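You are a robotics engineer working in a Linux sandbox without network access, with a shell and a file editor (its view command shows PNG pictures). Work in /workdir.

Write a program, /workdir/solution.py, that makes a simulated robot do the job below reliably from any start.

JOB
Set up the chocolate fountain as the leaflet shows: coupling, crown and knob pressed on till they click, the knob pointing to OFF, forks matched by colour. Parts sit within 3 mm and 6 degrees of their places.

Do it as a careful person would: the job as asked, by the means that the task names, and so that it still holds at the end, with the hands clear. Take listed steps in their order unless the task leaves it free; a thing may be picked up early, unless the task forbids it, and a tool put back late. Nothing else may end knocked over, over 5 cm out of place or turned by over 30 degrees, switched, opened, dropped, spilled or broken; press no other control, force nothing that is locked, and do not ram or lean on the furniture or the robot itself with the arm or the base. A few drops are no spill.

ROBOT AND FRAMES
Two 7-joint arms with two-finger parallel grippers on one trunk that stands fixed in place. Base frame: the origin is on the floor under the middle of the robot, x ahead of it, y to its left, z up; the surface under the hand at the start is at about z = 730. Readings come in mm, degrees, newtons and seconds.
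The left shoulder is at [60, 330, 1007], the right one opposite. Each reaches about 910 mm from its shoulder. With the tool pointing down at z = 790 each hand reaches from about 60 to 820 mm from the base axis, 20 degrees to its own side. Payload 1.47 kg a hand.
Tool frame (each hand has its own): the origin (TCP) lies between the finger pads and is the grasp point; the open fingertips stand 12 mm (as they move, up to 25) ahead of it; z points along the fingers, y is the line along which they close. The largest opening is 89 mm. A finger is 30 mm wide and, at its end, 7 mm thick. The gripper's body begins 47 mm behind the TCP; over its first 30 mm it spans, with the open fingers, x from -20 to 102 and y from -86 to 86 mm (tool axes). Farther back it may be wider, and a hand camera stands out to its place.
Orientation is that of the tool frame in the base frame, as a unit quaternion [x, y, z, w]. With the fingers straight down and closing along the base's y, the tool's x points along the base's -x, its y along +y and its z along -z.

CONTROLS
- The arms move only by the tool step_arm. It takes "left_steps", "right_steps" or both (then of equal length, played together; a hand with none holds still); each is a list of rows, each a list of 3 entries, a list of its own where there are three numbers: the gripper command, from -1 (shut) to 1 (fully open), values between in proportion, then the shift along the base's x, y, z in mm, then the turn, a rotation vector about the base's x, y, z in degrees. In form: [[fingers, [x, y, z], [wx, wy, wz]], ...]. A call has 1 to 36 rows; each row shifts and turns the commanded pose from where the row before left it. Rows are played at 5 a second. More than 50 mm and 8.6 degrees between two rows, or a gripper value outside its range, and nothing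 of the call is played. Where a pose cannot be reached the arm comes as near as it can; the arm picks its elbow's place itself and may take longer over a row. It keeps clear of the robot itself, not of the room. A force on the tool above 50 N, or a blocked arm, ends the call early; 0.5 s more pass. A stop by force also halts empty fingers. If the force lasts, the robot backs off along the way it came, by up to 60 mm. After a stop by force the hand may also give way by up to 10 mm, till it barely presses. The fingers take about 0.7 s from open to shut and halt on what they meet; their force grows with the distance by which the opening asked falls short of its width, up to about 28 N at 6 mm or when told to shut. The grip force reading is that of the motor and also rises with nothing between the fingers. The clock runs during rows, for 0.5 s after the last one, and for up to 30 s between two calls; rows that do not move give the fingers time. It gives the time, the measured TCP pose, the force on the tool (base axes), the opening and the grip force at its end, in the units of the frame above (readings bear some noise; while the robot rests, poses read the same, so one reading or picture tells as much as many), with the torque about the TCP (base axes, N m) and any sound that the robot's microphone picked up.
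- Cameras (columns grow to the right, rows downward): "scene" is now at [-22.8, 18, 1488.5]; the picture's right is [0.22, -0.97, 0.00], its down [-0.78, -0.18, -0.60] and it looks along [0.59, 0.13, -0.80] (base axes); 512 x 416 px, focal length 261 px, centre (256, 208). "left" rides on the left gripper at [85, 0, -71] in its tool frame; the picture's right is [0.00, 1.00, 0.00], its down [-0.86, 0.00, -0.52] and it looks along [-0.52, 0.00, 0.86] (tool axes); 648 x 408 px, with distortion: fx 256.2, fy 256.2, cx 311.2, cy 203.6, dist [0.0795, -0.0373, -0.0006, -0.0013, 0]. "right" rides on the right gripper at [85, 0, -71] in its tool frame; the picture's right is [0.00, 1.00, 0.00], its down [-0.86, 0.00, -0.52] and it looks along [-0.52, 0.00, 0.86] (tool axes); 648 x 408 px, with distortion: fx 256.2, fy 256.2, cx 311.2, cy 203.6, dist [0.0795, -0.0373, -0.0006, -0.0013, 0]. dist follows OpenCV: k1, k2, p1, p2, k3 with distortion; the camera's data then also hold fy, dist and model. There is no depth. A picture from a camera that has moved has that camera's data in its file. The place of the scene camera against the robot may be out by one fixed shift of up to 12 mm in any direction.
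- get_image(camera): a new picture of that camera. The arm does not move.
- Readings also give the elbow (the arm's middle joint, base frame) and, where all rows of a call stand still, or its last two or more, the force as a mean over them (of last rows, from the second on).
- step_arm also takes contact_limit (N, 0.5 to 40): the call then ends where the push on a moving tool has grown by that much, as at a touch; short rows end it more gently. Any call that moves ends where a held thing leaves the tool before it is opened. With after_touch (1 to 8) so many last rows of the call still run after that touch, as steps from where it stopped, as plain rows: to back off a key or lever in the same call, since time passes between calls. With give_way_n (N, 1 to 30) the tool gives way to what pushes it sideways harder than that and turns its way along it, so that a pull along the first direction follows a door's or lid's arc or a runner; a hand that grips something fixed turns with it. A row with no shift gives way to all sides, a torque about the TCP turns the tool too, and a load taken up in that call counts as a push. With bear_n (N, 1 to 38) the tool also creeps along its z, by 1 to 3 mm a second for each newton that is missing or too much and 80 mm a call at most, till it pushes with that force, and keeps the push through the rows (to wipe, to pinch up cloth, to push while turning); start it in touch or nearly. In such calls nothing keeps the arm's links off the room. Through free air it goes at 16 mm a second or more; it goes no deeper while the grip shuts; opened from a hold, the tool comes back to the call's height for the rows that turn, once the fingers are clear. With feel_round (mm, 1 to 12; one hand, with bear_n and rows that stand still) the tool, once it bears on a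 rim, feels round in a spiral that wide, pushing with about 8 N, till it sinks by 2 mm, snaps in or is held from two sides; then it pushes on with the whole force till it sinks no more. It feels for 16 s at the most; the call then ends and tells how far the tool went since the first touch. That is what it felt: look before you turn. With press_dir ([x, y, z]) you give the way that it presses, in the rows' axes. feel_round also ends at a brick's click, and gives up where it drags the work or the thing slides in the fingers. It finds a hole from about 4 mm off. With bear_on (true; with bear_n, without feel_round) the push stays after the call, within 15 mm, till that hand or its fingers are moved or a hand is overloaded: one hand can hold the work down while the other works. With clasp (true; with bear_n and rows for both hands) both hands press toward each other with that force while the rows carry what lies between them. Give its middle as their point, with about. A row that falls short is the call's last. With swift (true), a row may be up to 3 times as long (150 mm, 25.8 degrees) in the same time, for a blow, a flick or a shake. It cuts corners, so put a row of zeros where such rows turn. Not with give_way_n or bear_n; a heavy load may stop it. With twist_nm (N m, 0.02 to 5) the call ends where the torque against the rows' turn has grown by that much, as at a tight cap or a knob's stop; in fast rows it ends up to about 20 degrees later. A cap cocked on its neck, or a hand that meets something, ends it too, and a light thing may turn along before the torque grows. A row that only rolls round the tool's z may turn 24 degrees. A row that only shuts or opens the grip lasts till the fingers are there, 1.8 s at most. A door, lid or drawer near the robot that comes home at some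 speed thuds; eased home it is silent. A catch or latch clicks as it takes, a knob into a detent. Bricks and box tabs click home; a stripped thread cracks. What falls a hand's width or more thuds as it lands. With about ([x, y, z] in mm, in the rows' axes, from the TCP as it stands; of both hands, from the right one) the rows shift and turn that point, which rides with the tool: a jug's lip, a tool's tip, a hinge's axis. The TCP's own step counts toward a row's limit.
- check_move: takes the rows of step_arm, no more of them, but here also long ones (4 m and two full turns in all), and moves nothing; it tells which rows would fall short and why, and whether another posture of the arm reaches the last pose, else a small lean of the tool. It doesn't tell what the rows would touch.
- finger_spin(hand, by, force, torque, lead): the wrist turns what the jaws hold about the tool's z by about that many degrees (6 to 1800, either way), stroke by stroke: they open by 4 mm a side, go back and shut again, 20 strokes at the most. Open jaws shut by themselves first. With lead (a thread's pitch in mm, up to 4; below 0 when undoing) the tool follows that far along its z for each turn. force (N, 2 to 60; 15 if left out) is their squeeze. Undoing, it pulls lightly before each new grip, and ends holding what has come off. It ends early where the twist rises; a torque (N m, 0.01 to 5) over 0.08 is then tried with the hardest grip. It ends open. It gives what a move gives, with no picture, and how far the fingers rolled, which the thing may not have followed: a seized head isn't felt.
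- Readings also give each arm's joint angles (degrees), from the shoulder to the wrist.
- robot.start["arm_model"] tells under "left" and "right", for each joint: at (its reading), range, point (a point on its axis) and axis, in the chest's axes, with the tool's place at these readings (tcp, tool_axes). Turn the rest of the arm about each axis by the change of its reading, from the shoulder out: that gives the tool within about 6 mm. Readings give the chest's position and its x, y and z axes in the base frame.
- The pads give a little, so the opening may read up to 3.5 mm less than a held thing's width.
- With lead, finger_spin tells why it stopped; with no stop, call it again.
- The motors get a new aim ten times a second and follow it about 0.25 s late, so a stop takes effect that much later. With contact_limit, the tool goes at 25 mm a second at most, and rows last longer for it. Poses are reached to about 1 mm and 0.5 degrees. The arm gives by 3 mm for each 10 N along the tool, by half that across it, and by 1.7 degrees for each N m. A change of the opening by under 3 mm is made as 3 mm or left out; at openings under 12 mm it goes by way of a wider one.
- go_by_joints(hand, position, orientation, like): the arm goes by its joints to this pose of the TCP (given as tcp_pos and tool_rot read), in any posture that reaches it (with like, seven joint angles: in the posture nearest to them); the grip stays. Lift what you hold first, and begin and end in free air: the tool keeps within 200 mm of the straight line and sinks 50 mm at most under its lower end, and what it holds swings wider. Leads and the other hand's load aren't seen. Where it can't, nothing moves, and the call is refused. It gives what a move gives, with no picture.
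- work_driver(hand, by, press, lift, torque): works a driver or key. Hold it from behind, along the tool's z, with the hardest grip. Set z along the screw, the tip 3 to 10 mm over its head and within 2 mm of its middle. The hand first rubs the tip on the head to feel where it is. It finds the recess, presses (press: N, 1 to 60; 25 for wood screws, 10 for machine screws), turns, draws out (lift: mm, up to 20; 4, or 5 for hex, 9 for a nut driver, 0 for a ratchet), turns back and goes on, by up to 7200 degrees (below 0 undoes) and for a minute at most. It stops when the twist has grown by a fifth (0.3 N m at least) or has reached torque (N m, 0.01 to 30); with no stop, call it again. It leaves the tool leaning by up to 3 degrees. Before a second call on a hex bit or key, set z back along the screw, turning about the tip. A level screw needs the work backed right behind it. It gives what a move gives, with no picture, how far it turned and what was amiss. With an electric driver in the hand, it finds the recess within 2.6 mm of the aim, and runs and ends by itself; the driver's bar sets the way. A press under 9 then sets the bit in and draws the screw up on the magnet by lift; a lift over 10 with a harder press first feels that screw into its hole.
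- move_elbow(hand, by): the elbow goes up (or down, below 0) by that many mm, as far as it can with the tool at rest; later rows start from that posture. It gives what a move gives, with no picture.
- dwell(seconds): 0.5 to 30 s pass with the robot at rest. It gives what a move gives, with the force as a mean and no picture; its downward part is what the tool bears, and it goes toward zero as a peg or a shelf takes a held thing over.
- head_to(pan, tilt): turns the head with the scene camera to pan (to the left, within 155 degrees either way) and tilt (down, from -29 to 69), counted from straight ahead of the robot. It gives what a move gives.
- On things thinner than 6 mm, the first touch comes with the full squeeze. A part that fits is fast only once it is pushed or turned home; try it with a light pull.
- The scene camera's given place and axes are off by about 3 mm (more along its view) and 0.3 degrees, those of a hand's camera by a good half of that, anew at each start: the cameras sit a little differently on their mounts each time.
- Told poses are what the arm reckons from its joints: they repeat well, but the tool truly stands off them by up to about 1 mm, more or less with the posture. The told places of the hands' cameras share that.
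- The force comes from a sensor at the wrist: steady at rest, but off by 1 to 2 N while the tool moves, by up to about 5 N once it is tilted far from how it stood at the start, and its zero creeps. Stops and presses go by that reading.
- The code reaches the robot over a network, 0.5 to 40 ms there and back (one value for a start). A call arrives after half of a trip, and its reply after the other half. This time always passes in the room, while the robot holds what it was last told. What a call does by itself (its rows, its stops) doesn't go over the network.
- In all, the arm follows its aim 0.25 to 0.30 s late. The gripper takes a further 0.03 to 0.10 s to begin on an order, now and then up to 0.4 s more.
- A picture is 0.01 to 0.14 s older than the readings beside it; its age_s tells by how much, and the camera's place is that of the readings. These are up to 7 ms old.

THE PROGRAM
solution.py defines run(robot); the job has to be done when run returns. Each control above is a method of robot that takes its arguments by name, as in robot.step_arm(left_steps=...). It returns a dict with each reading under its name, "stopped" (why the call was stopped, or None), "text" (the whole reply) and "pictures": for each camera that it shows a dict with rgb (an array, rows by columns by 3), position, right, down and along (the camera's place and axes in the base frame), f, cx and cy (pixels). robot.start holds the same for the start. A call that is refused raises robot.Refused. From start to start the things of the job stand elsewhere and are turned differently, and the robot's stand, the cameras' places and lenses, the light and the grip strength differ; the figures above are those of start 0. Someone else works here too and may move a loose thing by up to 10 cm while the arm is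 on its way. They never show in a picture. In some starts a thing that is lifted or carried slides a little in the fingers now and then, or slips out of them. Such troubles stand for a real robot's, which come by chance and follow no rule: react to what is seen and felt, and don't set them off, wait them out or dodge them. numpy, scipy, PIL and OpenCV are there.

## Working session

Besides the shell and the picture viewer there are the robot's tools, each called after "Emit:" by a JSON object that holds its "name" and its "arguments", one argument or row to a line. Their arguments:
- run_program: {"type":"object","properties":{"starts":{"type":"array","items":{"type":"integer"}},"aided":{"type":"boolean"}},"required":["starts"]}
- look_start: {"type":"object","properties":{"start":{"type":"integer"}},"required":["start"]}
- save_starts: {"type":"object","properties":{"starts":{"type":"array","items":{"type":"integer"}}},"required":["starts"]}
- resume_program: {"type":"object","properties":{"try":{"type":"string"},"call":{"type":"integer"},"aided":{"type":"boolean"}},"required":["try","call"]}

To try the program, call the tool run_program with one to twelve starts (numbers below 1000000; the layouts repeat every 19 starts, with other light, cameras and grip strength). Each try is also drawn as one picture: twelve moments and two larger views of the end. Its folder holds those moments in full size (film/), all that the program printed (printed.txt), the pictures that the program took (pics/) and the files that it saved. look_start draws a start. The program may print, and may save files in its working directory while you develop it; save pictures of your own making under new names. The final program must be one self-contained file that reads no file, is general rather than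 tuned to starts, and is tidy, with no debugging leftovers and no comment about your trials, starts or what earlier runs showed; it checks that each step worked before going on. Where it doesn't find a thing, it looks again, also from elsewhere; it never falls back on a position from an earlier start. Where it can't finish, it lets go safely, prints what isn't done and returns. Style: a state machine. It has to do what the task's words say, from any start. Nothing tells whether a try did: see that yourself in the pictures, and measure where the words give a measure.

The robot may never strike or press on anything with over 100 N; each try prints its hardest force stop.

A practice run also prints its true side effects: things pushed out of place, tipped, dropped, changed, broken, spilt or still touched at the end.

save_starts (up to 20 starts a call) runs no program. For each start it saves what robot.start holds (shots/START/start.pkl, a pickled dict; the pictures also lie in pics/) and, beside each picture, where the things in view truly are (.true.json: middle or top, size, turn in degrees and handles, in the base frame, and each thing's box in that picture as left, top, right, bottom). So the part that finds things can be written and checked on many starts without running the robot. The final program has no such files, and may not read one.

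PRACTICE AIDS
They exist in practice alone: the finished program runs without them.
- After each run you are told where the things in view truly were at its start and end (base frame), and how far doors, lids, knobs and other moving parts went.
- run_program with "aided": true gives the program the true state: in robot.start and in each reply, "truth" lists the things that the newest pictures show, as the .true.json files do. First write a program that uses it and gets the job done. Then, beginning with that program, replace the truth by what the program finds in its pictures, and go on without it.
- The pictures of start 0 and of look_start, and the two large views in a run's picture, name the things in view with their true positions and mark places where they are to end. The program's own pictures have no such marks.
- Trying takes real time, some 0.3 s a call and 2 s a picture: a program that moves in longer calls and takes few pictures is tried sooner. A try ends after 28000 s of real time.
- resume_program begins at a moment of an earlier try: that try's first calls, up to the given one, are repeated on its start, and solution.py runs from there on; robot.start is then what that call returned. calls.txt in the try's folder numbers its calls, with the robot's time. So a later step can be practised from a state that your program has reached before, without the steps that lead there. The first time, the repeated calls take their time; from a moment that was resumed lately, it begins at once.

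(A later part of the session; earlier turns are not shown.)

```bash
cd /workdir && cat src/d_arm.py
```

```text
# ---------------------------------------------------------------- the arms

OPEN = 89.0
STILL = (np.zeros(3), np.zeros(3))
CAMERA_DOWN = 31.0               # the lean at which the hand camera looks straight down


class StepFailed(Exception):
    """A step didn't go as planned."""


class OutOfReach(StepFailed):
    """The arm has no way to where it should go."""


class BaseMoved(StepFailed):
    """The base isn't where it was last seen."""


def tool_axes(azimuth, lean):
    """Fingers down with the camera toward the azimuth, then leaning that way."""
    return yaw(azimuth) @ pitch(-lean) @ np.diag([1.0, -1.0, -1.0])


def looking_at(place, azimuth, lean, distance, offset=(0, 0)):
    """The tool's pose for a picture of a place from this distance, with the camera moved ahead and aside."""
    R = tool_axes(azimuth, lean)
    return Pose(place + R @ (pitch(-CAMERA_DOWN) @ [*offset, -distance] - CAMERA), R)


def balls(*groups):
    """Rows of x, y, z and radius, mirrored across the tool's y."""
    half = np.vstack([np.c_[centres, np.full(len(centres), radius)] for centres, radius in groups])
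    return np.unique(np.vstack([half, half * [1, -1, 1, 1]]) + 0.0, axis=0)


def finger_balls(opening):
    gap, tip = opening / 2, fingertip(opening)
    return balls((corners([-11.5, -4, 4, 11.5], [gap + 3.6], tip - np.array([3.6, 11, 21, 33])), 3.6),
                 (corners([-4, 4], [gap + 7.5], tip - np.array([12, 24, 36])), 5.5),
                 (corners([-8, 8], [gap + 10], [tip - 48]), 9),
                 (corners([0], [0.8 * gap + 30], [tip - 62]), 12), (corners([0], [0.6 * gap + 48], [tip - 77]), 12))


BODY = balls((corners([-10, 10], [0, 19, 38], [-58]), 12), (corners([-9, 9], [0, 32], [-80]), 21),
             (corners([-8, 8], [25], [-110]), 28), (corners([0], [10], [-145, -185]), 45),
             (corners([0], [0], [-245]), 65), (corners([-42], [6], [-92, -113]), 17),
             (np.array([[92, 0, -82]]), 21), (np.array([[70, 0, -98], [52, 0, -110]]), 11))


def part_balls(part):
    """Balls along a part's axis that wrap it, or rings of small ones if it is wide."""
    shape = part.shape
    if shape.radius > 30:
        rims = shape.rims[0]
        return np.c_[rims, np.full(len(rims), 2.0)][::5]
    levels = np.linspace(0, shape.height, int(shape.height / 12) + 2)
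    ring = np.array([yaw(a)[0] for a in range(0, 360, 45)]) * shape.radius
    return np.array([[*point[:2], level, 2.0] for level in levels for point in ring])


def loaded_balls(part, held, opening):
    """The balls of the fingers and of the part that they hold, in the tool's frame."""
    carried = part_balls(part)
    return np.vstack([finger_balls(opening), np.c_[held(carried[:, :3]), carried[:, 3]]])


def placed_balls(poses, rows):
    centres = np.array([pose(rows[:, :3]) for pose in poses])
    return centres, np.broadcast_to(rows[:, 3], centres.shape[:2])


def clearance(centres, radii, things, floor=TABLE):
    """For each row of balls, the least gap to the floor and the things, up to 30 mm."""
    gaps = np.minimum(centres[..., 2] - radii - floor, 30)
    low, high = centres.min((0, 1)), centres.max((0, 1))
    for shape, pose in things:
        middle = pose(shape.middle)
        if np.linalg.norm(np.clip(middle, low, high) - middle) > shape.reach + radii.max() + 30:
            continue
        near = np.linalg.norm(centres - middle, axis=-1) < shape.reach + radii + 30
        if near.any():
            gaps[near] = np.minimum(gaps[near], shape.distance(pose.local(centres[near])) - radii[near])
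    return gaps.min(-1)


def free_to_open(pose, way, things):
    """The first pose along a way from this one in which the fingers have room at any opening."""
    poses = [pose.shifted(way * by) for by in range(0, 200, 8)]
    fingers = np.vstack([finger_balls(opening) for opening in (0, 30, 60, OPEN)])
    return poses[np.argmax(clearance(*placed_balls(poses, fingers), things) > 10)]


def between(start, end, shares):
    rotation = Rotation.from_matrix(end.R @ start.R.T).as_rotvec()
    turns = Rotation.from_rotvec(np.outer(shares, rotation)).as_matrix()
    return [Pose(start.p + share * (end.p - start.p), R @ start.R) for share, R in zip(shares, turns)]


def steps_along(waypoints):
    """Poses at most 25 mm and 6 degrees apart on the straight ways between waypoints."""
    poses = [waypoints[0]]
    for start, end in zip(waypoints, waypoints[1:]):
        count = int(max(np.linalg.norm(end.p - start.p) / 25, degrees_apart(start, end) / 6)) + 1
        poses += between(start, end, np.arange(1, count + 1) / count)
    return poses


def degrees_apart(a, b):
    return np.degrees(np.arccos(np.clip((np.trace(a.R.T @ b.R) - 1) / 2, -1, 1)))


def rows_between(start, end, shares):
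    spin = Rotation.from_matrix(end.R @ start.R.T).as_rotvec(degrees=True)
    return [((end.p - start.p) * share, spin * share) for share in shares]


class Chain:
    """The joints of an arm, which follow the tool by the least change. Methods take a stack of postures."""

    def __init__(self, model, chest, tool):
        self.at, self.limits, self.tool = np.array(model["at"]), np.array(model["range"]), tool
        self.points, self.axes = chest(model["point"]), unit(model["axis"]) @ chest.R.T

    def forward(self, postures):
        """The joints' points and axes, and the tool's place and axes."""
        spins = (postures - self.at)[..., None] * self.axes
        turns = Rotation.from_rotvec(spins.reshape(-1, 3), degrees=True).as_matrix().reshape(-1, 7, 3, 3)
        R, shift, points, axes = np.tile(np.eye(3), (len(postures), 1, 1)), 0.0, [], []
        for k in range(7):
            points.append(R @ self.points[k] + shift)
            axes.append(R @ self.axes[k])
            R = R @ turns[:, k]
            shift = points[k] - R @ self.points[k]
        return np.stack(points, 1), np.stack(axes, 1), R @ self.tool.p + shift, R @ self.tool.R

    def change(self, postures, pose):
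        """The least change of the joints that takes the tool toward a pose."""
        points, axes, p, R = self.forward(postures)
        gain = np.concatenate([np.cross(axes, p[:, None] - points) / 1000, axes], -1)
        miss = np.hstack([(pose.p - p) / 1000, Rotation.from_matrix(pose.R @ R.transpose(0, 2, 1)).as_rotvec()])
        pull = np.linalg.solve(gain.transpose(0, 2, 1) @ gain + 2e-5 * np.eye(6), miss[..., None])
        return np.clip(np.degrees(gain @ pull)[..., 0], -40, 40)

    def postures_at(self, pose):
        """A spread of the postures that put the tool at a pose."""
        postures = np.random.default_rng(0).uniform(*(0.8 * self.limits.T), (400, 7))
        for _ in range(40):
            change = self.change(postures, pose)
            postures = (postures + change + 170) % 360 - 170
        margins = np.abs(postures[..., None] - self.limits).min((1, 2))
        margins *= (np.abs(change).max(1) < 0.1) & (np.clip(postures, *self.limits.T) == postures).all(1)
        return postures[peaks(margins, postures, 18, 60)]

    def effort(self, postures, waypoints, things):
        """For each posture, a cost of following the waypoints from it; infinite where that can't be done."""
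        track = [postures]
        for pose in steps_along(waypoints):
            track.append(track[-1] + self.change(track[-1], pose))
        track = np.array(track)
        speed = np.abs(np.diff(track, axis=0)).max((0, 2))
        margin = np.minimum(track - self.limits[:, 0], self.limits[:, 1] - track).min((0, 2))
        joints = self.forward(track.reshape(-1, 7))[0]
        elbow, wrist = joints[:, 3], joints[:, 5]
        forearm = elbow[:, None] + np.linspace(0, 1, 5)[:, None] * (wrist - elbow)[:, None]
        room = clearance(forearm, np.full(forearm.shape[:2], 60.0), things).reshape(len(track), -1).min(0)
        height = (elbow[:, 2] - self.points[0, 2]).reshape(len(track), -1).min(0)
        inward = np.hypot(elbow[:, 0], elbow[:, 1]).reshape(len(track), -1).min(0)
        cost = (4 * ramp(margin, 30, 4) ** 2 + 10 * ramp(speed, 12, 35) + 4 * ramp(room, 30, 5)
                + 2 * ramp(height, 120, -60) + 4 * ramp(inward, 240, 140))
        return np.where((margin > 4) & (speed < 35) & (room > 5), cost, np.inf)


class Arm:
    """One arm with its hand and camera."""

    LONGEST, WRIST_BACK, WRIST_ASIDE = 649.0, 247.0, 76.0
    SWING_HEIGHT = 980.0

    def __init__(self, robot, side):
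        self.robot, self.side, self.reply = robot, side, robot.start
        chest = Pose(robot.start["chest position"], np.array(robot.start["chest axes"]).T)
        self.chain = Chain(robot.start["arm_model"][side], chest, self.pose)
        self.shoulder = self.chain.points[0]
        self.home = looking_at(np.array([520, 1.45 * self.shoulder[1], TABLE]), 0, CAMERA_DOWN, 430)
        self.home_postures = self.chain.postures_at(self.home)
        self.other_arm = np.array([self.shoulder, self.wrists([self.home])[0][0], self.home.p]) * [1, -1, 1]
        self.calibration, self.asked = Calibration(), OPEN
        self.clicked = self.crashed = False
        self.shunned = []        # poses that it has failed to reach

    def reading(self, name):
        return np.array(self.reply[f"{self.side}_{name}"], float)

    @property
    def pose(self):
        return Pose(self.reading("tcp_pos"), Rotation.from_quat(self.reading("tool_rot")).as_matrix())

    @property
    def posture(self):
        return self.reading("joint angles")

    @property
    def opening(self):
        return float(self.reading("opening"))

    def heard(self, sound):
        return bool(re.search(f"^heard.*({sound})", self.reply["text"], re.MULTILINE))

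    def wrists(self, poses):
        """For each pose of the tool, where the wrist is and how far the last joint is from its middle."""
        toward = np.array([pose.local(self.shoulder) for pose in poses])
        aside = self.WRIST_ASIDE * unit(toward * [1, 1, 0]) - self.WRIST_BACK * UP
        return np.array([pose(w) for pose, w in zip(poses, aside)]), np.degrees(np.arctan2(toward[:, 1], -toward[:, 0]))

    def strain(self, poses):
        """For each pose, a cost that grows toward the limits of the arm and is infinite past them."""
        wrists, roll = self.wrists(poses)
        spare = self.LONGEST - np.linalg.norm(wrists - self.shoulder, axis=1)
        bend = np.array([angle_between(w - self.shoulder, pose.axis) for pose, w in zip(poses, wrists)])
        hands = np.array([wrists, [pose.p for pose in poses]])
        apart = np.linalg.norm(hands[:, :, None] - self.other_arm, axis=-1).min((0, 2))
        cost = (roll / 100) ** 4 + 3 * (ramp(spare, 70, 10) ** 2 + ramp(spare, 360, 430) + ramp(bend, 110, 135)
                                        + ramp(apart, 300, 230))
        for shunned in self.shunned:
            cost += [4 * (np.linalg.norm(pose.p - shunned.p) < 100 and degrees_apart(pose, shunned) < 25) for pose in poses]
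        return np.where((spare > 10) & (spare < 430) & (np.abs(roll) < 150) & (bend < 135) & (apart > 230), cost, np.inf)

    def effort(self, waypoints, things):
        """What it costs the joints, as they stand, to follow these waypoints."""
        return self.chain.effort(self.posture[None], waypoints, things)[0]

    def body_balls(self, poses):
        """The balls of the hand's body and of the forearm."""
        centres, radii = placed_balls(poses, BODY)
        wrists = self.wrists(poses)[0]
        forearm = wrists[:, None] + unit(self.shoulder - wrists)[:, None] * np.array([0, 80, 160])[:, None]
        return np.hstack([centres, forearm]), np.hstack([radii, np.full(forearm.shape[:2], 60.0)])

    def room(self, poses, things, extra):
        """For each pose, the least gap between the things and the arm with some more balls on the tool."""
        return np.minimum(clearance(*self.body_balls(poses), things), clearance(*placed_balls(poses, extra), things))

    def roomiest(self, poses, costs, things, extra, gap):
        """The cost and the pose of the cheapest of these poses that is in reach and clear of the things."""
        costs = costs + self.strain(poses) + np.where(self.room(poses, things, extra) > gap, 0, np.inf)
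        return costs.min(), poses[costs.argmin()]

    def viewpoint(self, place, distance, offset, things):
        """The cost and the pose of the best view of a place from above, some way off it."""
        options = corners([0, -30, 30, -60, 60], [CAMERA_DOWN, 15, 0, 45], [0, 30, 60, 100, 150])
        bearing = heading(place - self.shoulder)
        poses = [looking_at(place, bearing + by, lean, distance + more, offset) for by, lean, more in options]
        costs = np.abs(options - [0, CAMERA_DOWN, 0]) @ [1 / 60, 1 / 30, 1 / 40]
        return self.roomiest(poses, costs, things, finger_balls(OPEN), 20)

    def steps(self, rows):
        fingers = self.asked / (OPEN / 2) - 1
        return {f"{self.side}_steps": [[fingers, [*map(float, shift)], [*map(float, spin)]] for shift, spin in rows]}

    def play(self, rows, **options):
        """Plays shifts and turns of the tool; tells whether all of them were played."""
        for first in range(0, len(rows), 36):
            self.reply = self.robot.step_arm(**self.steps(rows[first:first + 36]), **options)
            self.clicked |= self.heard("snap|click")
            self.crashed |= self.heard("crash")
            if self.reply["stopped"]:
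                return False
        return True

    def grip(self, opening):
        self.asked = opening
        self.play([STILL] * 2)

    def try_move(self, goal, pace=48.0):
        """Goes straight to a pose, easing in and out; tells whether it came to rest there."""
        start = self.pose
        count = int(1.45 * max(np.linalg.norm(goal.p - start.p) / pace, degrees_apart(start, goal) / 8.2)) + 1
        shares = 1 - 0.4 * np.cos(2 * np.pi * (np.arange(count) + 0.5) / count)
        if not self.play([*rows_between(start, goal, shares / shares.sum()), STILL]):
            raise StepFailed(self.reply["stopped"])
        return np.linalg.norm(self.pose.p - goal.p) < 6 and degrees_apart(self.pose, goal) < 3

    def move(self, goal, pace=48.0):
        if not self.try_move(goal, pace):
            raise StepFailed(f"the {self.side} arm fell short of its pose")

    def rise(self, height, pace=48.0):
        if self.pose.p[2] < height - 2:
            self.try_move(self.pose.shifted(UP * (height - self.pose.p[2])), pace)

    def feel(self, goal, force, pace):
        """Goes slowly toward a pose till the push grows by the force; tells whether it got there."""
        start, self.clicked = self.pose, False
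        count = int(max(np.linalg.norm(goal.p - start.p) / pace, degrees_apart(start, goal) / 2)) + 1
        played = self.play(rows_between(start, goal, [1 / count] * count), contact_limit=force)
        given = self.pose.p - goal.p
        if played and np.linalg.norm(given) > 2:
            self.play([(given / 2, np.zeros(3))] * 2)
        return played and np.linalg.norm(given) <= 2

    def swing_home(self, then, things):
        """Goes home by the joints, through free air, into a posture that suits the waypoints after it."""
        way, orientation = [self.home, *then], Rotation.from_matrix(self.home.R).as_quat().tolist()
        costs = self.chain.effort(self.home_postures, way, things)
        order = np.argsort(costs + np.abs(self.home_postures - self.posture).max(1) / 150)
        for k in order[:min(np.isfinite(costs).sum(), 8)]:
            with suppress(self.robot.Refused):
                self.reply = self.robot.go_by_joints(hand=self.side, position=self.home.p.tolist(),
                                                     orientation=orientation, like=self.home_postures[k].tolist())
                if self.effort(way, things) < costs[k] + 2:
                    return

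    def level_path(self, start, end):
        """The middle pose and the poses of a path on which the last joint turns the way that it can."""
        options = []
        for about in (0, 180):
            middle = between(start, end, [0.5])[0]
            middle = middle.turned(yaw(about), middle.p)
            path = between(start, middle, np.linspace(0, 1, 12)) + between(middle, end, np.linspace(0, 1, 12))
            options.append((np.abs(self.wrists(path)[1]).max() + about / 18, [middle] if about else [], path))
        return min(options, key=lambda option: option[0])[1:]

    def route(self, start, goal, things, extra):
        """Waypoints from one pose to another that pass over the things as low as is safe."""
        near = np.linalg.norm((start.p - goal.p)[:2]) < 80
        gap = np.clip(self.room([start, goal], things, extra).min() - 2, 5, 20) if near else 20
        for height in min(start.p[2], goal.p[2]) + np.arange(0, 450, 15):
            first, last = (pose.shifted(UP * max(height - pose.p[2], 0)) for pose in (start, goal))
            vias, path = self.level_path(first, last)
            if self.room(path, things, extra).min() >= gap:
                break
        return [start, first, *vias, last, goal]

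    def from_home(self, waypoints, things, extra):
        """The way from home along these waypoints, and what it costs in the best posture."""
        way = [*self.route(self.home, waypoints[0], things, extra), *waypoints[1:]]
        return way, self.chain.effort(self.home_postures, way, things).min()

    def follow(self, waypoints, pace=48.0):
        """Goes along waypoints as far as it can; tells whether it reached the last."""
        return all(self.try_move(end, pace) for start, end in zip(waypoints, waypoints[1:])
                   if np.linalg.norm(end.p - start.p) > 0.01 or degrees_apart(start, end) > 0.01)

    def confirm(self, waypoints):
        """Asks the robot whether the arm, as it stands, can go along these waypoints."""
        rows = [rows_between(start, end, [1])[0] for start, end in zip([self.pose, *waypoints], waypoints)]
        if "fall short" in self.robot.check_move(**self.steps(rows))["text"]:
            self.shunned += [waypoints[0], waypoints[-1]]
            raise OutOfReach(f"the {self.side} arm can't take it all the way")

    def go_home(self, things, extra, then):
        """Goes home and there takes a posture that suits the waypoints after it."""
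        if np.isinf(self.effort(self.route(self.pose, self.home, things, extra), things)):
            self.rise(self.home.p[2])
        if not self.follow(self.route(self.pose, self.home, things, extra)):
            self.rise(self.home.p[2])
        if self.pose.p[2] > self.SWING_HEIGHT:
            self.swing_home(then, things)

    def travel(self, goal, things, extra, then, loaded):
        """Goes to a pose in a posture that also suits the waypoints after it; an empty hand may go by way of home."""
        route = self.route(self.pose, goal, things, extra)
        cost = self.effort([*route, *then], things)
        if cost > 2 and not loaded:
            anew, least = self.from_home([goal, *then], things, extra)
            if least + 2 < cost:
                self.go_home(things, extra, anew)
                route = self.route(self.pose, goal, things, extra)
                cost = self.effort([*route, *then], things)
        if not np.isfinite(cost) or not self.follow(route, 32 if loaded else 48):
            self.shunned += [goal, *then[-1:]]
            raise OutOfReach(f"the {self.side} arm can't get there")

    def shot(self):
        return self.robot.get_image(camera=self.side)["pictures"][self.side], self.pose, self.opening

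    def look(self):
        return Picture(*self.shot(), self.calibration)
```

```bash
cd /workdir && grep -n -i -E "marsh|crash|heard|broken" runs/025_start218/log.txt | head -30; tail -30 runs/025_start218/moves.txt | cut -c1-250; cat dev/tcup.py; cat dev/runfake.sh
```

```text
1:drops {} jogs {'crown': array([-45.5,  12.8,   0. ]), 'marshmallows': array([63.1, 13.7,  0. ])}
4:   knob [462 -97 749] t0; coupling [423  23 741] t93; basin [614 440 760] t0; auger [ 601 -239  796] t0; tower [ 637 -326  792] t0; large tier [686 -89 753] t0; middle tier [553 -80 753] t0; small tier [ 432 -270  749] t9; crown [ 589 -165  749] t0; raspberries [796 549 749] t0; marshmallows [426 451 754] t15; green fork [730 386 801] t3; blue fork [730 499 801] t3; yellow fork [729 554 800] t0; red fork [730 442 802] t2
14:   #49 104s step l  p[490.6  -9.6 862.7] F[-0.3 -0.5 -0.2] o0.0 j[13, 15, 28, 123, -36, 30, 59] ['heard: thud', 'stopped in row 7 (left hand): the held thing left the tool; the commanded pose is now the measured one']
34:   #84 169s step l {'contact_limit': 15} p[564.5 174.5 784.1] F[-0.9  1.2 -0.9] o28.5 j[-43, 39, 55, 126, -37, 23, -28] ['heard: snap', 'stopped in row 9 (left hand): TOUCH']
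53:   #127 253s step l {'contact_limit': 22} p[656.5 164.6 842.2] F[-2.8  1.9 16. ] o0.0 j[-27, 56, 63, 84, -52, 72, 28] ['heard: snap']
179:   #294 548s step l {'contact_limit': 12} p[656.2 165.9 943.7] F[-3.4  0.8  9.8] o44.8 j[-55, 44, 77, 113, -55, 33, 12] ['heard: snap']
186:   raspberries [796 549 749] t0; marshmallows [426 451 754] t15; green fork [730 385 803] t2; blue fork [730 499 802] t2; yellow fork [729 554 801] t0; red fork [730 441 801] t2
203:FIND marshmallows [#364 p90 666s real 1328s]
204:   search marshmallows 0.55 [425.4 450.8 753.7] t14.7 err[ 2.4 -0.2 -3.3] tt15 2s
205:   recognise marshmallows 0.55 [425.4 450.8 753.7] t14.7 err[ 2.4 -0.2 -3.3] tt15 2s
207:PICK marshmallows [#372 p94 676s real 1346s]
212:CARRY marshmallows [#381 p95 693s real 1373s]
213:   #383 696s step l  p[422.9 371.3 819.7] F[-1.2  0.1 -0.4] o0.0 j[57, -41, -92, 162, -30, 12, -74] ['heard: crash', 'stopped in row 5 (left hand): the held thing left the tool; the commanded pose is now the measured one']
214:>>> marshmallows: stopped in row 5 (left hand): the held thing left the tool; the commanded pose is now the measured one
215:>>> marshmallows: it has fallen and broken
216:>>> Not done: marshmallows, green fork, blue fork, yellow fork, red fork
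   #346 633s step l  p[797.  548.5 885.8] F[-1.3  0.  -0.6] o88.9 j[-14, 58, -11, 48, 24, 60, 136] 
   #347 635s step l  p[797.2 547.8 810. ] F[-1.3  0.3 -0.4] o88.9 j[-14, 62, -10, 54, 26, 50, 133] 
   #350 637s step l  p[796.9 548.  802.9] F[-1.3  0.2 -0.5] o66.9 j[-14, 63, -11, 52, 25, 51, 134] 
   #351 638s step l {'contact_limit': 6} p[797.9 548.1 783.7] F[-1.   0.2 -0.3] o66.9 j[-14, 66, -10, 51, 25, 49, 134] 
   #352 640s step l  p[797.8 548.7 784.3] F[-1.   0.1 -0.4] o54.7 j[-14, 65, -10, 51, 25, 49, 134] 
   #353 641s step l  p[797.3 548.2 811.7] F[-1.2  0.3 -1.4] o54.7 j[-14, 63, -11, 52, 25, 52, 134] 
   #354 645s step l  p[797.1 548.8 946.8] F[-1.3  0.1 -1.6] o54.7 j[-16, 60, -12, 34, 22, 71, 140] 
   #355 650s step l  p[607.9 281.2 947.1] F[-0.9  0.3 -1.6] o54.7 j[-8, 23, 7, 91, 16, 75, 62] 
   #356 652s step l  p[607.6 282.7 830.8] F[-1.1  0.4 -1.2] o54.7 j[-9, 30, 9, 100, 16, 59, 58] 
   #358 654s step l  p[606.3 284.8 827.5] F[-1.   0.2 -1.6] o54.7 j[-9, 30, 9, 101, 16, 58, 57] 
   #359 658s step l {'contact_limit': 4.0} p[606.8 283.4 801.6] F[-0.2 -1.9 -0.3] o54.7 j[-9, 32, 9, 101, 16, 55, 57] ['stopped in row 19 (left hand): TOUCH']
   #360 659s step l  p[606.6 284.4 801.5] F[-1.1  0.4 -0.6] o66.9 j[-9, 32, 9, 101, 16, 55, 57] 
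   #361 660s step l  p[606.4 285.4 827.7] F[-1.   0.2 -0.7] o66.9 j[-9, 30, 8, 100, 16, 59, 57] 
   #362 661s step l  p[606.5 285.2 843.7] F[-0.9  0.5 -0.7] o66.9 j[-9, 29, 8, 100, 16, 61, 58] 
   #363 666s step l  p[552.5 270.4 837.3] F[-1.3  0.3 -0.2] o88.5 j[-39, 11, 48, 140, 52, 7, -79] 
   #365 671s step l  p[412.3 520.4 840.6] F[-1.   0.1 -0.8] o88.5 j[-53, -1, 24, 142, 1, 40, -11] 
   #367 673s step l  p[477.8 467.6 821.1] F[-1.4  0.1 -0.6] o88.5 j[-47, 3, 28, 148, -5, 15, 4] 
   #369 674s step l  p[457.2 387.2 840.5] F[-1.2  0.2 -0.5] o88.9 j[-41, -2, 33, 142, 1, 40, 9] 
   #371 676s step l  p[377.3 434.8 876.6] F[-1.3  0.  -0.5] o88.9 j[-47, -21, 28, 151, 14, 48, -10] 
   #373 681s step l  p[ 483.   479.  1054.8] F[-1.3  0.1 -0.5] o88.5 j[-38, -27, 13, 138, 28, 43, -42] 
   #374 683s go_b l  p[ 483.2  478.7 1055.6] F[-1.1  0.  -0.4] o88.9 j[18, -33, -36, 138, -14, 40, -10] 
   #375 687s step l  p[410.  449.2 813.2] F[-1.1  0.2 -0.4] o88.5 j[52, -53, -97, 151, -32, 33, -96] 
   #378 688s step l  p[410.7 449.8 808.4] F[-1.2  0.  -0.4] o66.5 j[52, -53, -98, 151, -33, 31, -96] 
   #379 690s step l {'contact_limit': 6} p[418.  451.8 778.2] F[-1.   0.2 -0.3] o66.9 j[60, -53, -107, 149, -35, 27, -96] 
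   #380 692s step l  p[418.1 451.6 778.3] F[-0.9  0.1 -0.1] o54.7 j[60, -53, -106, 149, -35, 27, -96] 
   #381 693s step l  p[417.9 451.6 806.3] F[-1.2  0.2 -0.9] o54.7 j[55, -53, -100, 150, -33, 31, -95] 
   #382 694s step l  p[418.1 451.9 819.6] F[-1.   0.  -1.3] o54.7 j[53, -53, -96, 150, -32, 33, -95] 
   #383 696s step l  p[422.9 371.3 819.7] F[-1.2  0.1 -0.4] o0.0 j[57, -41, -92, 162, -30, 12, -74] ['heard: crash', 'stopped in row 5 (left hand): the held thing left the tool; the commanded pose is now the measured one']
   #384 699s step l  p[ 483.5  478.6 1055.6] F[-1.2 -0.2 -0.4] o0.0 j[18, -33, -36, 138, -14, 40, -10] 
   #385 700s go_b l  p[ 483.4  478.6 1055.9] F[-1.2  0.  -0.3] o0.0 j[18, -33, -36, 139, -15, 40, -10] 
from tfake import *
stub()
def only_from(name):
    def change(job):
        t=job.table
        for p in t.parts:
            if p.name==name: job.begin(p); break
            p.pose=t.base@Pose(p.seat); p.placed=True
        nxt=job.next_part
        job.next_part=lambda: State.DONE if job.part.name=='marshmallows' and job.part.placed else nxt()
        tm=Arm.try_move; job.path=[]
        def try_move(a,goal,pace=48.):
            t0=job.rb.t; s=job.held and (a.pose@job.held).p; r=TM(a,goal,pace)
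            if job.held: job.log.append((f'\n   {job.part.name[:3]} {a.side[0]} ' +str(t.base.local(s).round().astype(int)) if job.last!=job.part else '')+f'>{t.base.local((a.pose@job.held).p).round().astype(int)}{job.rb.t-t0:.0f}s'); job.last=job.part
            return r
        job.last=None; Arm.try_move=try_move
    return change
TM=Arm.try_move
for k in eval(sys.argv[1]): play(k,0,only_from('raspberries'))
#!/bin/bash
# runfake.sh seed : all 19 layouts on two processes
cd /workdir/dev; export OMP_NUM_THREADS=1
timeout 560 python3 tfake.py $(for k in 0 1 2 3 4 5 6 7 8 9; do echo $k:$1; done) > ../tmp/f1.txt 2>&1 &
timeout 560 python3 tfake.py $(for k in 10 11 12 13 14 15 16 17 18; do echo $k:$1; done) > ../tmp/f2.txt 2>&1; wait; cat ../tmp/f1.txt ../tmp/f2.txt | cut -c1-330
```

```bash
cd /workdir && cat dev/hooks.py; cat dev/view.py; head -40 runs/025_start35/log.txt | cut -c1-220
```

```text
# ================================================================ DEV HOOKS (not part of the final program)
import pickle as _pk, time as _tm, traceback as _tb
np.set_printoptions(suppress=True, precision=1, linewidth=200)
_D = dict(n=0, job=None, truth=None, t0=_tm.time(), state='')
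_NAME={'knob':'control knob','coupling':'drive coupling','basin':'fountain basin','auger':'fountain auger','tower':'fountain tower','crown':'fountain crown','raspberries':'cup of raspberries','marshmallows':'cup of marshmallows'}
_LOG = open('log.txt', 'w')
_print = print
def _log(*a): _print(*a, file=_LOG, flush=True)
def print(*a): _log('>>>', *a); _print(*a, flush=True)
class _Spy:
    def __init__(s, r): s._r = r; s.start = r.start; s.Refused = r.Refused; s.time = 0; s.calls = 0
    def __getattr__(s, name):
        f = getattr(s._r, name)
        def call(**k):
            s.calls += 1
            try: rep = f(**k)
            except s._r.Refused as e: _log('   REFUSED', name, e); raise
            if name == 'get_image': _D['truth'] = rep.get('truth'); return rep
            s.time = rep.get('time', s.time)
            ex = [l for l in rep['text'].split('\n') if not l.startswith(('left_','right_','time','chest','head','left joints','right joints','stops so far','hardest'))]
            h = k.get('hand') or ('left' if 'left_steps' in k else 'right')
            opts = {a: b for a, b in k.items() if 'steps' not in a and a not in ('hand','position','orientation','like')}
            if h + '_tcp_pos' in rep:
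                line = f"   #{s.calls} {s.time:.0f}s {name[:4]} {h[0]} {opts or ''} p{np.array(rep[h+'_tcp_pos'])} F{np.array(rep[h+'_wrist_force'])} o{rep[h+'_opening']} j{np.round(rep[h+'_joint angles']).astype(int).tolist()} {[e.replace('the force on the tool changed by as much as was asked; the commanded pose now lies on the row','TOUCH@').split('@')[0][:150] for e in ex] or ''}"
                if ex or opts: _log(line)
                _D['moves'].write(line + '\n'); _D['moves'].flush()
            else: _log('   ', name, rep['text'][:300])
            return rep
        return call
_shot = Arm.shot
def _shot2(self):
    sh = _shot(self); j = _D['job']; _D['n'] += 1
    d = dict(sh[0]); d['rgb'] = cv2.imencode('.png', d['rgb'])[1]
    _pk.dump(dict(data=d, tool=(sh[1].p, sh[1].R), opening=sh[2], cal=(self.calibration.shift, self.calibration.warmth), side=self.side, truth=_D['truth'],
                  base=j.table.base and (j.table.base.p, j.table.base.R), boards=[(p.p, p.R) for _, p in j.table.boards], held=j.held and (j.held.p, j.held.R), goal=j.goal and (j.goal.p, j.goal.R),
                  parts=[(p.name, p.pose and (p.pose.p, p.pose.R), p.placed, p.seat) for p in j.table.parts], part=j.part and j.part.name),
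             open(f"p{_D['n']:03d}_{(j.part.name if j.part else 'end').replace(' ','')[:6]}_{_D['state']}.pkl", 'wb'))
    return sh
Arm.shot = _shot2
def _err(part, pose):
    if pose is None: return 'None'
    c = pose(part.shape.middle); o = f'{c} t{pose.tilt:.1f}'
    T = [t for t in _D['truth'] or [] if t['name'] == _NAME.get(part.name, 'fondue fork' if 'fork' in part.name else part.name)]
    if T:
        t = min(T, key=lambda t: np.linalg.norm(c - t['centre'])); o += f" err{c - t['centre']} tt{t['tilt']}"
    return o
def _berr(b):
    T = [t for t in _D['truth'] or [] if t['name'] == 'fountain base']
    return f'base{b.p} {heading(b.R[:,0]):.1f}' + (f" err{(b(BASE.middle)-T[0]['centre'])[:2]}" if T else '')
def _snapshot(j, state):
    e = lambda p: p and (p.p, p.R); t = j.table; pl = j.plan
    return dict(state=state, base=e(t.base), boards=[e(p) for _, p in t.boards], top=np.packbits(t.top), part=t.parts.index(j.part), arm=j.arm and j.arm.side,
                parts=[(e(p.pose), p.placed, p.seat, p.host and t.parts.index(p.host), p.ghosts) for p in t.parts],
                plan=pl and (pl.arm.side, e(pl.grasp.tool), pl.grasp.width, pl.grasp.short, e(pl.goal), pl.cost, pl.relay), poses={k: e(getattr(j, k)) for k in ('held', 'goal', 'origin')},
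                plain={k: v for k, v in vars(j).items() if isinstance(v, (bool, int, float, np.ndarray, np.bool_)) or k == 'last_seen'},
                arms=[(a.calibration.shift, a.calibration.warmth, a.asked, [e(p) for p in a.shunned], a.posture, a.opening) for a in j.arms])
def _restore(j, d):
    P = lambda x: x and Pose(*x); t = j.table; arm = {a.side: a for a in j.arms}
    t.base = P(d['base']); t.boards = [(s, P(b)) for s, b in zip((FORK_BOARD, TIER_BOARD), d['boards'])]; t.top = np.unpackbits(d['top'])[:t.top.size].reshape(t.top.shape) > 0
    for p, (pose, placed, seat, host, ghosts) in zip(t.parts, d['parts']): p.pose, p.placed, p.seat, p.host, p.ghosts = P(pose), placed, seat, host and t.parts[host], ghosts
    j.part = t.parts[d['part']]; j.arm = arm.get(d['arm']); vars(j).update(d['plain']); vars(j).update({k: P(v) for k, v in d['poses'].items()}); pl = d['plan']
    j.plan = pl and Plan(arm[pl[0]], Grasp(P(pl[1]), pl[2], 0, pl[3]), P(pl[4]), pl[5], pl[6])
    for a, (sh, w, asked, shun, q, o) in zip(j.arms, d['arms']): a.calibration, a.asked, a.shunned = Calibration(sh, w), asked, [P(x) for x in shun]
    return State[d['state'].upper()]
def _wrap(name):
    f = getattr(Job, name)
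    def g(self, *a, **k):
        part = self.part
        if name in [s.name.lower() for s in State]:
            _D['state'] = name
            _pk.dump(_snapshot(self, name), open(f"s{_D['spy'].calls:03d}_{name}.pkl", 'wb'))
            _log(f"{name.upper()} {part and part.name} [#{_D['spy'].calls} p{_D['n']} {_D['spy'].time:.0f}s real {_tm.time()-_D['t0']:.0f}s]")
        goal, clicked = self.goal, self.clicked
        r = f(self, *a, **k)
        if name == 'survey':
            _log('  ', _berr(self.table.base), [p.p[:2] for _, p in self.table.boards], [a.calibration for a in self.arms])
            _log('  ', '; '.join(f'{p.name} {p.pose(p.shape.middle).round().astype(int)} t{p.pose.tilt:.0f}' if p.pose else p.name + ' NONE' for p in self.table.parts if not p.placed))
        if name == 'search': _log('  ', _err(part, part.pose))
        if name == 'find' and r is State.PICK:
            pl = self.plan; a, b = part.pose @ pl.grasp.tool, pl.goal @ pl.grasp.tool
            _log('  ', _err(part, part.pose), f'plan {pl.arm.side} c{pl.cost:.1f} lean{np.degrees(np.arcsin(pl.grasp.tool.R[2,0])):.0f} az{heading(a.R[:,0]):.0f}>{heading(b.R[:,0]):.0f} short{pl.grasp.short:.1f}' + ('' if self.goal else f' RELAY to {pl.goal.p} t{pl.goal.tilt:.0f}'))
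        if name == 'pick' and self.held: _log('  ', _err(part, part.pose), 'open', self.arm.opening, 'held', self.held(part.shape.middle), self.held.axis * 57.3)
        if name == 'take_aim': _log('   aim held', self.held(part.shape.middle), self.held.axis * 57.3, _err(part, self.arm.pose @ self.held), _berr(self.table.base))
        if name == 'height_left': _log(f'   left {r:.1f}')
        if name == 'check':
            T = _D['truth'] or []; b = self.table.base
            _log('   goal', _err(part, b @ goal), 'clicked', clicked, r, [(t['foot_top_z'], t['yaw']) for t in T if t['name'] == _NAME.get(part.name, part.name)])
        return r
    setattr(Job, name, g)
for _n in [s.name.lower() for s in State if s is not State.DONE] + ['take_aim', 'height_left']: _wrap(_n)
def _logged(name):
    f = getattr(Table, name)
    def g(self, part, *a):
        t0 = _tm.time(); r = f(self, part, *a)
        if name != 'search' or _D['state'] != 'survey' or r[0] < .4: _log(f'   {name} {part.name} {r[0]:.2f}', _err(part, r[1]), f'{_tm.time()-t0:.0f}s')
        return r
    setattr(Table, name, g)
_logged('search'); _logged('recognise')
_refit = Table.refit_base
def _refit2(self, pictures, more):
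    old = self.base; r = _refit(self, pictures, more)
    if not r: _log('   BASE MOVED', self.base.p - old.p, _berr(self.base))
    return r
Table.refit_base = _refit2
_on_seat = Table.on_seat
def _on_seat2(self, part, goal, picture):
    r = _on_seat(self, part, goal, picture)
    _log(f'   on_seat {r[0]:.2f} off{r[1](part.shape.middle) - goal(part.shape.middle)} t{r[1].tilt:.1f}')
    return r
Table.on_seat = _on_seat2
# fault injection: the fingers open for a moment somewhere on the way
_DROP = 0.0
_RESUME = ''
_play = Arm.play
def _play2(self, rows, **o):
    j = _D['job']
    if _DROP and j and j.held and not o and _D['state'] in ('pick', 'carry') and self.asked == 0:
        left = _D['drops'].get(j.part.name, 1e9)
        if left < len(rows):
            del _D['drops'][j.part.name]
            if left: _play(self, rows[:left])
            _log(f'   INJECTED DROP of {j.part.name} at {(self.pose @ j.held).p}')
            self.asked = min(j.plan.grasp.width + 8, 89); _play(self, [(s * .5, w * .5) for s, w in rows[left:left + 2]] + [STILL]); self.grip(0)
            self.reply['stopped'] = 'injected drop'
            return False
        if left < 1e8: _D['drops'][j.part.name] -= len(rows)
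    return _play(self, rows, **o)
Arm.play = _play2
_carry, _seat = Job.carry, Job.seat
_JOG = 0.0
def _carry2(self):
    by = _D['jogs'].pop(self.part.name, None)
    if by is not None:
        t = self.table; t.base = t.base.shifted(by); _log('   INJECTED BASE ERROR', by)
        for p in t.parts:
            if p.placed: p.pose = p.pose.shifted(by)
    if _DROP and self.part.name == 'knob' and _D.pop('askew', None): _D['goal'] = self.goal; self.goal = self.goal @ Pose(R=yaw(_D['by'])); _log('   INJECTED ASKEW', _D['by'])
    return _carry(self)
def _seat2(self):
    try: return _seat(self)
    finally: self.goal = _D.pop('goal', self.goal)
Job.carry, Job.seat = _carry2, _seat2
def run(robot):
    _rng = np.random.default_rng(int(abs(robot.start['left_tcp_pos'][0] * 1000 + robot.start['right_tcp_pos'][1] * 10)))
    _D['drops'] = {p.name: int(_rng.integers(2, 32)) for p in parts_of_leaflet() if _rng.random() < _DROP}
    _D['askew'], _D['by'] = 'knob' not in _D['drops'], _rng.choice([-7, -5, 5, 7])
    _D['jogs'] = {p.name: yaw(_rng.uniform(0, 360))[0] * _rng.uniform(15, 100) for p in parts_of_leaflet() if _rng.random() < _JOG and p.name != 'knob'}
    _log('drops', _D['drops'], 'jogs', _D['jogs'])
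    _D['moves'] = open('moves.txt', 'w'); _D['spy'] = spy = _Spy(robot)
    if _RESUME:
        folder, name, _D['stop'] = (_RESUME + ':').split(':')[:3]; now = spy.start; spy.start = _pk.load(open(f'/workdir/runs/{folder}/first.pkl', 'rb'))
    _pk.dump({k: v for k, v in spy.start.items() if k != 'pictures'}, open('first.pkl', 'wb'))
    _D['job'] = job = Job(spy)
    if _RESUME:
        d = _pk.load(open(f'/workdir/runs/{folder}/{name}.pkl', 'rb')); first = _restore(job, d); spy.calls = int(name[1:4])
        for a in job.arms: a.reply = now if 'left_tcp_pos' in now else robot.dwell(seconds=.5)
        def once(): del job.survey; return first
        job.survey = once
        if _D['stop']:
            nxt = job.next_part
            job.next_part = lambda: State.DONE if job.part.name.startswith(_D['stop']) and job.part.placed else nxt()
    try: job.run()
    except Exception: print(_tb.format_exc()[-700:])
    print(f"END robot {spy.time:.0f}s real {_tm.time()-_D['t0']:.0f}s calls {spy.calls} pics {_D['n']}")
from core import *
NAME={'knob':'control knob','coupling':'drive coupling','basin':'fountain basin','auger':'fountain auger','tower':'fountain tower','crown':'fountain crown','raspberries':'cup of raspberries','marshmallows':'cup of marshmallows'}
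def P(x): return x and Pose(*x)
def rundir(r):
    return r if os.path.isdir(r) else sorted(glob.glob(f'/workdir/runs/{int(r.split("_")[0]):03d}_start{r.split("_")[1] if "_" in r else "*"}'))[0]
def get(r,n,cal=None):
    f=glob.glob(f'{rundir(r)}/p{n:03d}_*.pkl')[0]; d=pickle.load(open(f,'rb')); data=dict(d['data']); data['rgb']=cv2.imdecode(data['rgb'],1)
    pic=Picture(data,Pose(*d['tool']),d['opening'],cal or Calibration(*d['cal'])); pic.d=d; pic.name=os.path.basename(f)[:-4]; pic.truth=d['truth']; pic.data=data
    tb=Table(); tb.base=P(d['base']); tb.boards=[(s,P(b)) for s,b in zip((FORK_BOARD,TIER_BOARD),d['boards'])]
    for p,(n_,pose,placed,seat) in zip(tb.parts,d['parts']): p.pose,p.placed,p.seat=P(pose),placed,seat
    pic.table=tb; pic.part=next((p for p in tb.parts if p.name==d['part']),None); pic.held=P(d['held']); pic.goal=P(d['goal'])
    return pic
def true_for(pic,part,near=None):
    T=[t for t in pic.truth or [] if t['name']==NAME.get(part.name,'fondue fork' if 'fork' in part.name else part.name)]
    return min(T,key=lambda t:np.linalg.norm(np.array(t['centre'])-(near if near is not None else 0)),default=None)
if __name__=='__main__':
    # view.py run mode cols n n n ...   mode: f(ull) p(lain full) c(rop with overlay) r(aw crop)
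    r,mode,cols=sys.argv[1],sys.argv[2],int(sys.argv[3]); ims=[]
    for n in sys.argv[4:]:
        rr=r
        if ':' in n: rr,n=n.split(':')
        pic=get(rr,int(n)); part=pic.part; items=[]
        pose=pic.tool@pic.held if pic.held else part and part.pose
        if pose: items.append((part.shape,pose))
        if mode in 'fp':
            if pic.table.base: items.append((BASE,pic.table.base))
            ims.append(overlay(pic,items if mode=='f' else [],(0,0,648,408),1 if cols<3 else .7,label=pic.name))
        else:
            c=pic.project(pose(part.shape.middle)); rad=min(part.shape.reach*256/np.linalg.norm(pic.eye-pose(part.shape.middle))*1.3+14,200)
            ims.append(overlay(pic,items if mode=='c' else [],(c[0]-rad,c[1]-rad,c[0]+rad,c[1]+rad),160/rad,label=pic.name))
    mont(ims,'/workdir/tmp/a.png',cols,1)
drops {} jogs {'large tier': array([ 54.7, -43.1,   0. ]), 'crown': array([52.1, 63.7,  0. ]), 'marshmallows': array([ 32.1, -67.5,   0. ])}
SURVEY knob [#0 p0 0s real 0s]
   search green fork 0.35 [580.6 387.9 801. ] t2.5 err[ 1.6  1.9 -0. ] tt3 2s
   search green fork 0.19 [562.5  95.4 827.6] t128.4 err[ -16.5 -290.6   26.6] tt3 4s
   base[520.8 159.4 729.9] -4.7 err[1.3 1.2] [array([452.9, 472.2]), array([ 450.9, -144.2])] [Calibration(shift=array([ 0.2,  0. , -1.8]), warmth=np.float32(0.6825141)), Calibration(shift=array([0.5, 1.7, 2.4]), warmth=
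   knob [ 329 -124  749] t0; coupling [278 -33 740] t92; basin [464 442 760] t0; auger [ 451 -240  796] t0; tower [ 536 -307  792] t0; large tier [536 -89 753] t0; middle tier [402 -79 753] t0; small tier [240 670 756] t
FIND knob [#31 p12 42s real 335s]
   search knob 0.69 [ 328.5 -125.4  749.4] t0.0 err[ 0.5 -0.4  0.4] tt0 1s
   recognise knob 0.69 [ 328.5 -125.4  749.4] t0.0 err[ 0.5 -0.4  0.4] tt0 1s
   [ 328.5 -125.4  749.4] t0.0 err[ 0.5 -0.4  0.4] tt0 plan left c1.8 lean20 az-75>-80 short0.0
PICK knob [#37 p14 80s real 371s]
    check_move every row is in reach
   #44 97s step l {'contact_limit': 6} p[ 329.2 -126.8  773.3] F[ 0.  -0.3  0.3] o40.3 j[39, 24, 18, 132, -2, 7, -19] 
   [ 328.5 -125.6  749.3] t0.2 err[ 0.5 -0.6  0.3] tt0 open 28.7 held [-9.5  0.  22.1] [ 19.7   0.3 -53.8]
CARRY knob [#46 p15 100s real 400s]
   aim held [-9.6  0.  22.1] [ 19.6   0.3 -53.8] [421.2 205.7 839.9] t0.3 err[ 0.2 -0.3 -0.1] tt0 base[519.8 157.4 730.5] -4.7 err[ 0.3 -0.8]
   aim held [-9.5  0.1 22.1] [ 19.5   0.2 -53.9] [426.8 164.9 794.9] t0.2 err[ 0.8 -0.1 -0.1] tt0 base[519.7 157.7 730.4] -4.8 err[ 0.2 -0.4]
SEAT knob [#51 p17 108s real 417s]
   #53 114s step l {'contact_limit': 4.0} p[427.4 164.2 784.7] F[0.  0.1 0.2] o28.7 j[13, 6, 8, 148, 46, 23, -102] ['stopped in row 21 (left hand): TOUCH']
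   left 1.4
   #54 116s step l {'contact_limit': 12} p[427.6 164.  784.7] F[-0.4  0.1  1.7] o28.7 j[13, 6, 8, 148, 46, 23, -102] ['stopped in row 6 (left hand): TOUCH']
   #55 118s step l {'contact_limit': 15} p[427.7 163.9 784.7] F[-0.6  0.2  2. ] o28.7 j[13, 6, 8, 148, 46, 23, -102] ['stopped in row 6 (left hand): TOUCH']
   #56 120s step l {'contact_limit': 18} p[427.7 163.9 784.7] F[-0.3  0.3  2.3] o28.7 j[13, 6, 8, 148, 46, 23, -102] ['stopped in row 7 (left hand): TOUCH']
   #57 123s step l {'contact_limit': 21} p[427.3 163.7 783.1] F[0.4 0.3 0.6] o28.7 j[13, 6, 8, 148, 46, 23, -102] ['heard: snap', 'stopped in row 10 (left hand): TOUCH']
CHECK knob [#59 p17 125s real 446s]
   on_seat 0.66 off[0.5 0.1 0.4] t1.1
   goal [427.9 165.4 759.3] t0.1 err[ 0.9 -0.6  0.3] tt0 clicked True State.FIND [([750.0, 768.0], -95.0)]
FIND coupling [#62 p18 129s real 452s]
   search coupling 0.48 [277.7 -35.1 740.5] t90.7 err[ 0.7 -1.1  0.5] tt90 2s
   recognise coupling 0.48 [277.7 -35.1 740.5] t90.7 err[ 0.7 -1.1  0.5] tt90 2s
   [277.7 -35.1 740.5] t90.7 err[ 0.7 -1.1  0.5] tt90 plan left c22.1 lean70 az-41>-47 short0.0 RELAY to [ 332.1 -212.1  750.5] t90
PICK coupling [#70 p22 136s real 473s]
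    check_move every row is in reach
   #77 159s step l {'contact_limit': 6} p[270.4 -28.4 761.1] F[0.  0.2 0.2] o32.8 j[-23, 51, 79, 146, -98, 50, 88] 
   [277.3 -34.8 739.8] t90.6 err[ 0.3 -0.8 -0.2] tt90 open 21.2 held [ 1.5  0.  24.4] [53.8  0.1 19.7]
PUT_DOWN coupling [#79 p23 162s real 501s]
   #83 170s step l {'contact_limit': 4} p[ 333.5 -216.2  771.9] F[ 0.3 -0.1  0.8] o20.9 j[13, 62, 67, 105, -89, 59, 71] ['stopped in row 16 (left hand): TOUCH']
FIND coupling [#85 p23 173s real 518s]
   search coupling 0.53 [ 338.8 -223.8  751.1] t86.6 err[ 0.8 -0.8  0.1] tt86 1s
   recognise coupling 0.54 [ 338.8 -223.8  751.1] t86.5 err[ 0.8 -0.8  0.1] tt86 1s
```

```bash
cd /workdir && grep -n -A3 -E "INJECTED DROP of (rasp|marsh)" runs/0*/log.txt | cut -c1-260 | head -70; echo ------; grep -n -E "^>>> (rasp|marsh).*left the tool" runs/0*/log.txt | cut -c1-200; echo -----; grep -n "crash" runs/0*/log.txt | cut -c1-200
```

```text
runs/015_start11/log.txt:206:   INJECTED DROP of raspberries at [379.4 458.3 989.4]
runs/015_start11/log.txt-207-   #369 636s step l  p[ 361.   451.8 1045.9] F[-0.9 -0.8 -1.3] o62.9 j[-151, 76, 141, 153, -45, 67, 13] ['heard: crash, thud']
runs/015_start11/log.txt-208->>> raspberries: injected drop
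runs/015_start11/log.txt-209-SEARCH raspberries [#371 p91 639s real 1500s]
--
runs/015_start16/log.txt:265:   INJECTED DROP of marshmallows at [343.3 258.9 768.3]
runs/015_start16/log.txt-266->>> marshmallows: injected drop
runs/015_start16/log.txt-267-SEARCH marshmallows [#467 p112 935s real 1972s]
runs/015_start16/log.txt-268-   search marshmallows 0.57 [377.4 265.1 756.7] t79.9 err[-2.6 -0.9 -0.3] tt80 3s
--
runs/017_start198/log.txt:202:   INJECTED DROP of marshmallows at [437.1   7.6 778.1]
runs/017_start198/log.txt-203->>> marshmallows: injected drop
runs/017_start198/log.txt-204-SEARCH marshmallows [#329 p81 598s real 1307s]
runs/017_start198/log.txt-205-   search marshmallows 0.78 [447.3   2.4 768.4] t0.0 err[ 0.3  0.4 -2.6] tt0 3s
--
runs/017_start200/log.txt:212:   INJECTED DROP of raspberries at [401.8 477.4 753.8]
runs/017_start200/log.txt-213->>> raspberries: injected drop
runs/017_start200/log.txt-214-   #354 630s step l  p[401.9 476.4 844.8] F[-0.5 -0.8 -0.1] o0.0 j[55, -82, -83, 142, -66, 74, -45] ['stopped in row 3 (left hand): the held thing left the tool; the commanded pose is now the measured one']
runs/017_start200/log.txt-215-SEARCH raspberries [#355 p87 631s real 1351s]
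--
runs/017_start200/log.txt:244:   INJECTED DROP of marshmallows at [415.2 160.1 852.5]
runs/017_start200/log.txt-245-   #406 710s step r  p[413.5 130.2 895.6] F[1.  0.7 0.2] o62.6 j[-15, 31, 67, 124, -70, 21, 34] ['heard: crash, thud']
runs/017_start200/log.txt-246->>> marshmallows: injected drop
runs/017_start200/log.txt-247-SEARCH marshmallows [#408 p102 713s real 1478s]
--
runs/021_start209/log.txt:239:   INJECTED DROP of marshmallows at [405.5 270.1 807.3]
runs/021_start209/log.txt-240-   #406 729s step r  p[404.3 243.8 850.9] F[-0.4 -0.7  0.1] o0.0 j[17, 42, 45, 104, -71, 21, 32] ['heard: crash']
runs/021_start209/log.txt-241->>> marshmallows: injected drop
runs/021_start209/log.txt-242-SEARCH marshmallows [#407 p105 730s real 1486s]
--
runs/021_start211/log.txt:247:   INJECTED DROP of raspberries at [551.1 581.5 773.4]
runs/021_start211/log.txt-248->>> raspberries: injected drop
runs/021_start211/log.txt-249-SEARCH raspberries [#418 p108 739s real 1499s]
runs/021_start211/log.txt-250-   search raspberries 0.85 [557.8 587.7 748.3] t0.0 err[-0.2 -0.3 -2.7] tt0 2s
--
runs/021_start213/log.txt:231:   INJECTED DROP of raspberries at [422.  343.9 776.5]
runs/021_start213/log.txt-232->>> raspberries: injected drop
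runs/021_start213/log.txt-233-SEARCH raspberries [#393 p99 725s real 1456s]
runs/021_start213/log.txt-234-   search raspberries 0.78 [428.3 338.9 757.4] t29.8 err[ 0.3  2.9 -2.6] tt30 4s
------
runs/025_start218/log.txt:214:>>> marshmallows: stopped in row 5 (left hand): the held thing left the tool; the commanded pose is now the measured one
-----
runs/015_start11/log.txt:207:   #369 636s step l  p[ 361.   451.8 1045.9] F[-0.9 -0.8 -1.3] o62.9 j[-151, 76, 141, 153, -45, 67, 13] ['heard: crash, thud']
runs/017_start200/log.txt:245:   #406 710s step r  p[413.5 130.2 895.6] F[1.  0.7 0.2] o62.6 j[-15, 31, 67, 124, -70, 21, 34] ['heard: crash, thud']
runs/021_start209/log.txt:240:   #406 729s step r  p[404.3 243.8 850.9] F[-0.4 -0.7  0.1] o0.0 j[17, 42, 45, 104, -71, 21, 32] ['heard: crash']
runs/025_start218/log.txt:213:   #383 696s step l  p[422.9 371.3 819.7] F[-1.2  0.1 -0.4] o0.0 j[57, -41, -92, 162, -30, 12, -74] ['heard: crash', 'stopped in row 5 (left hand): the held thing left th
```

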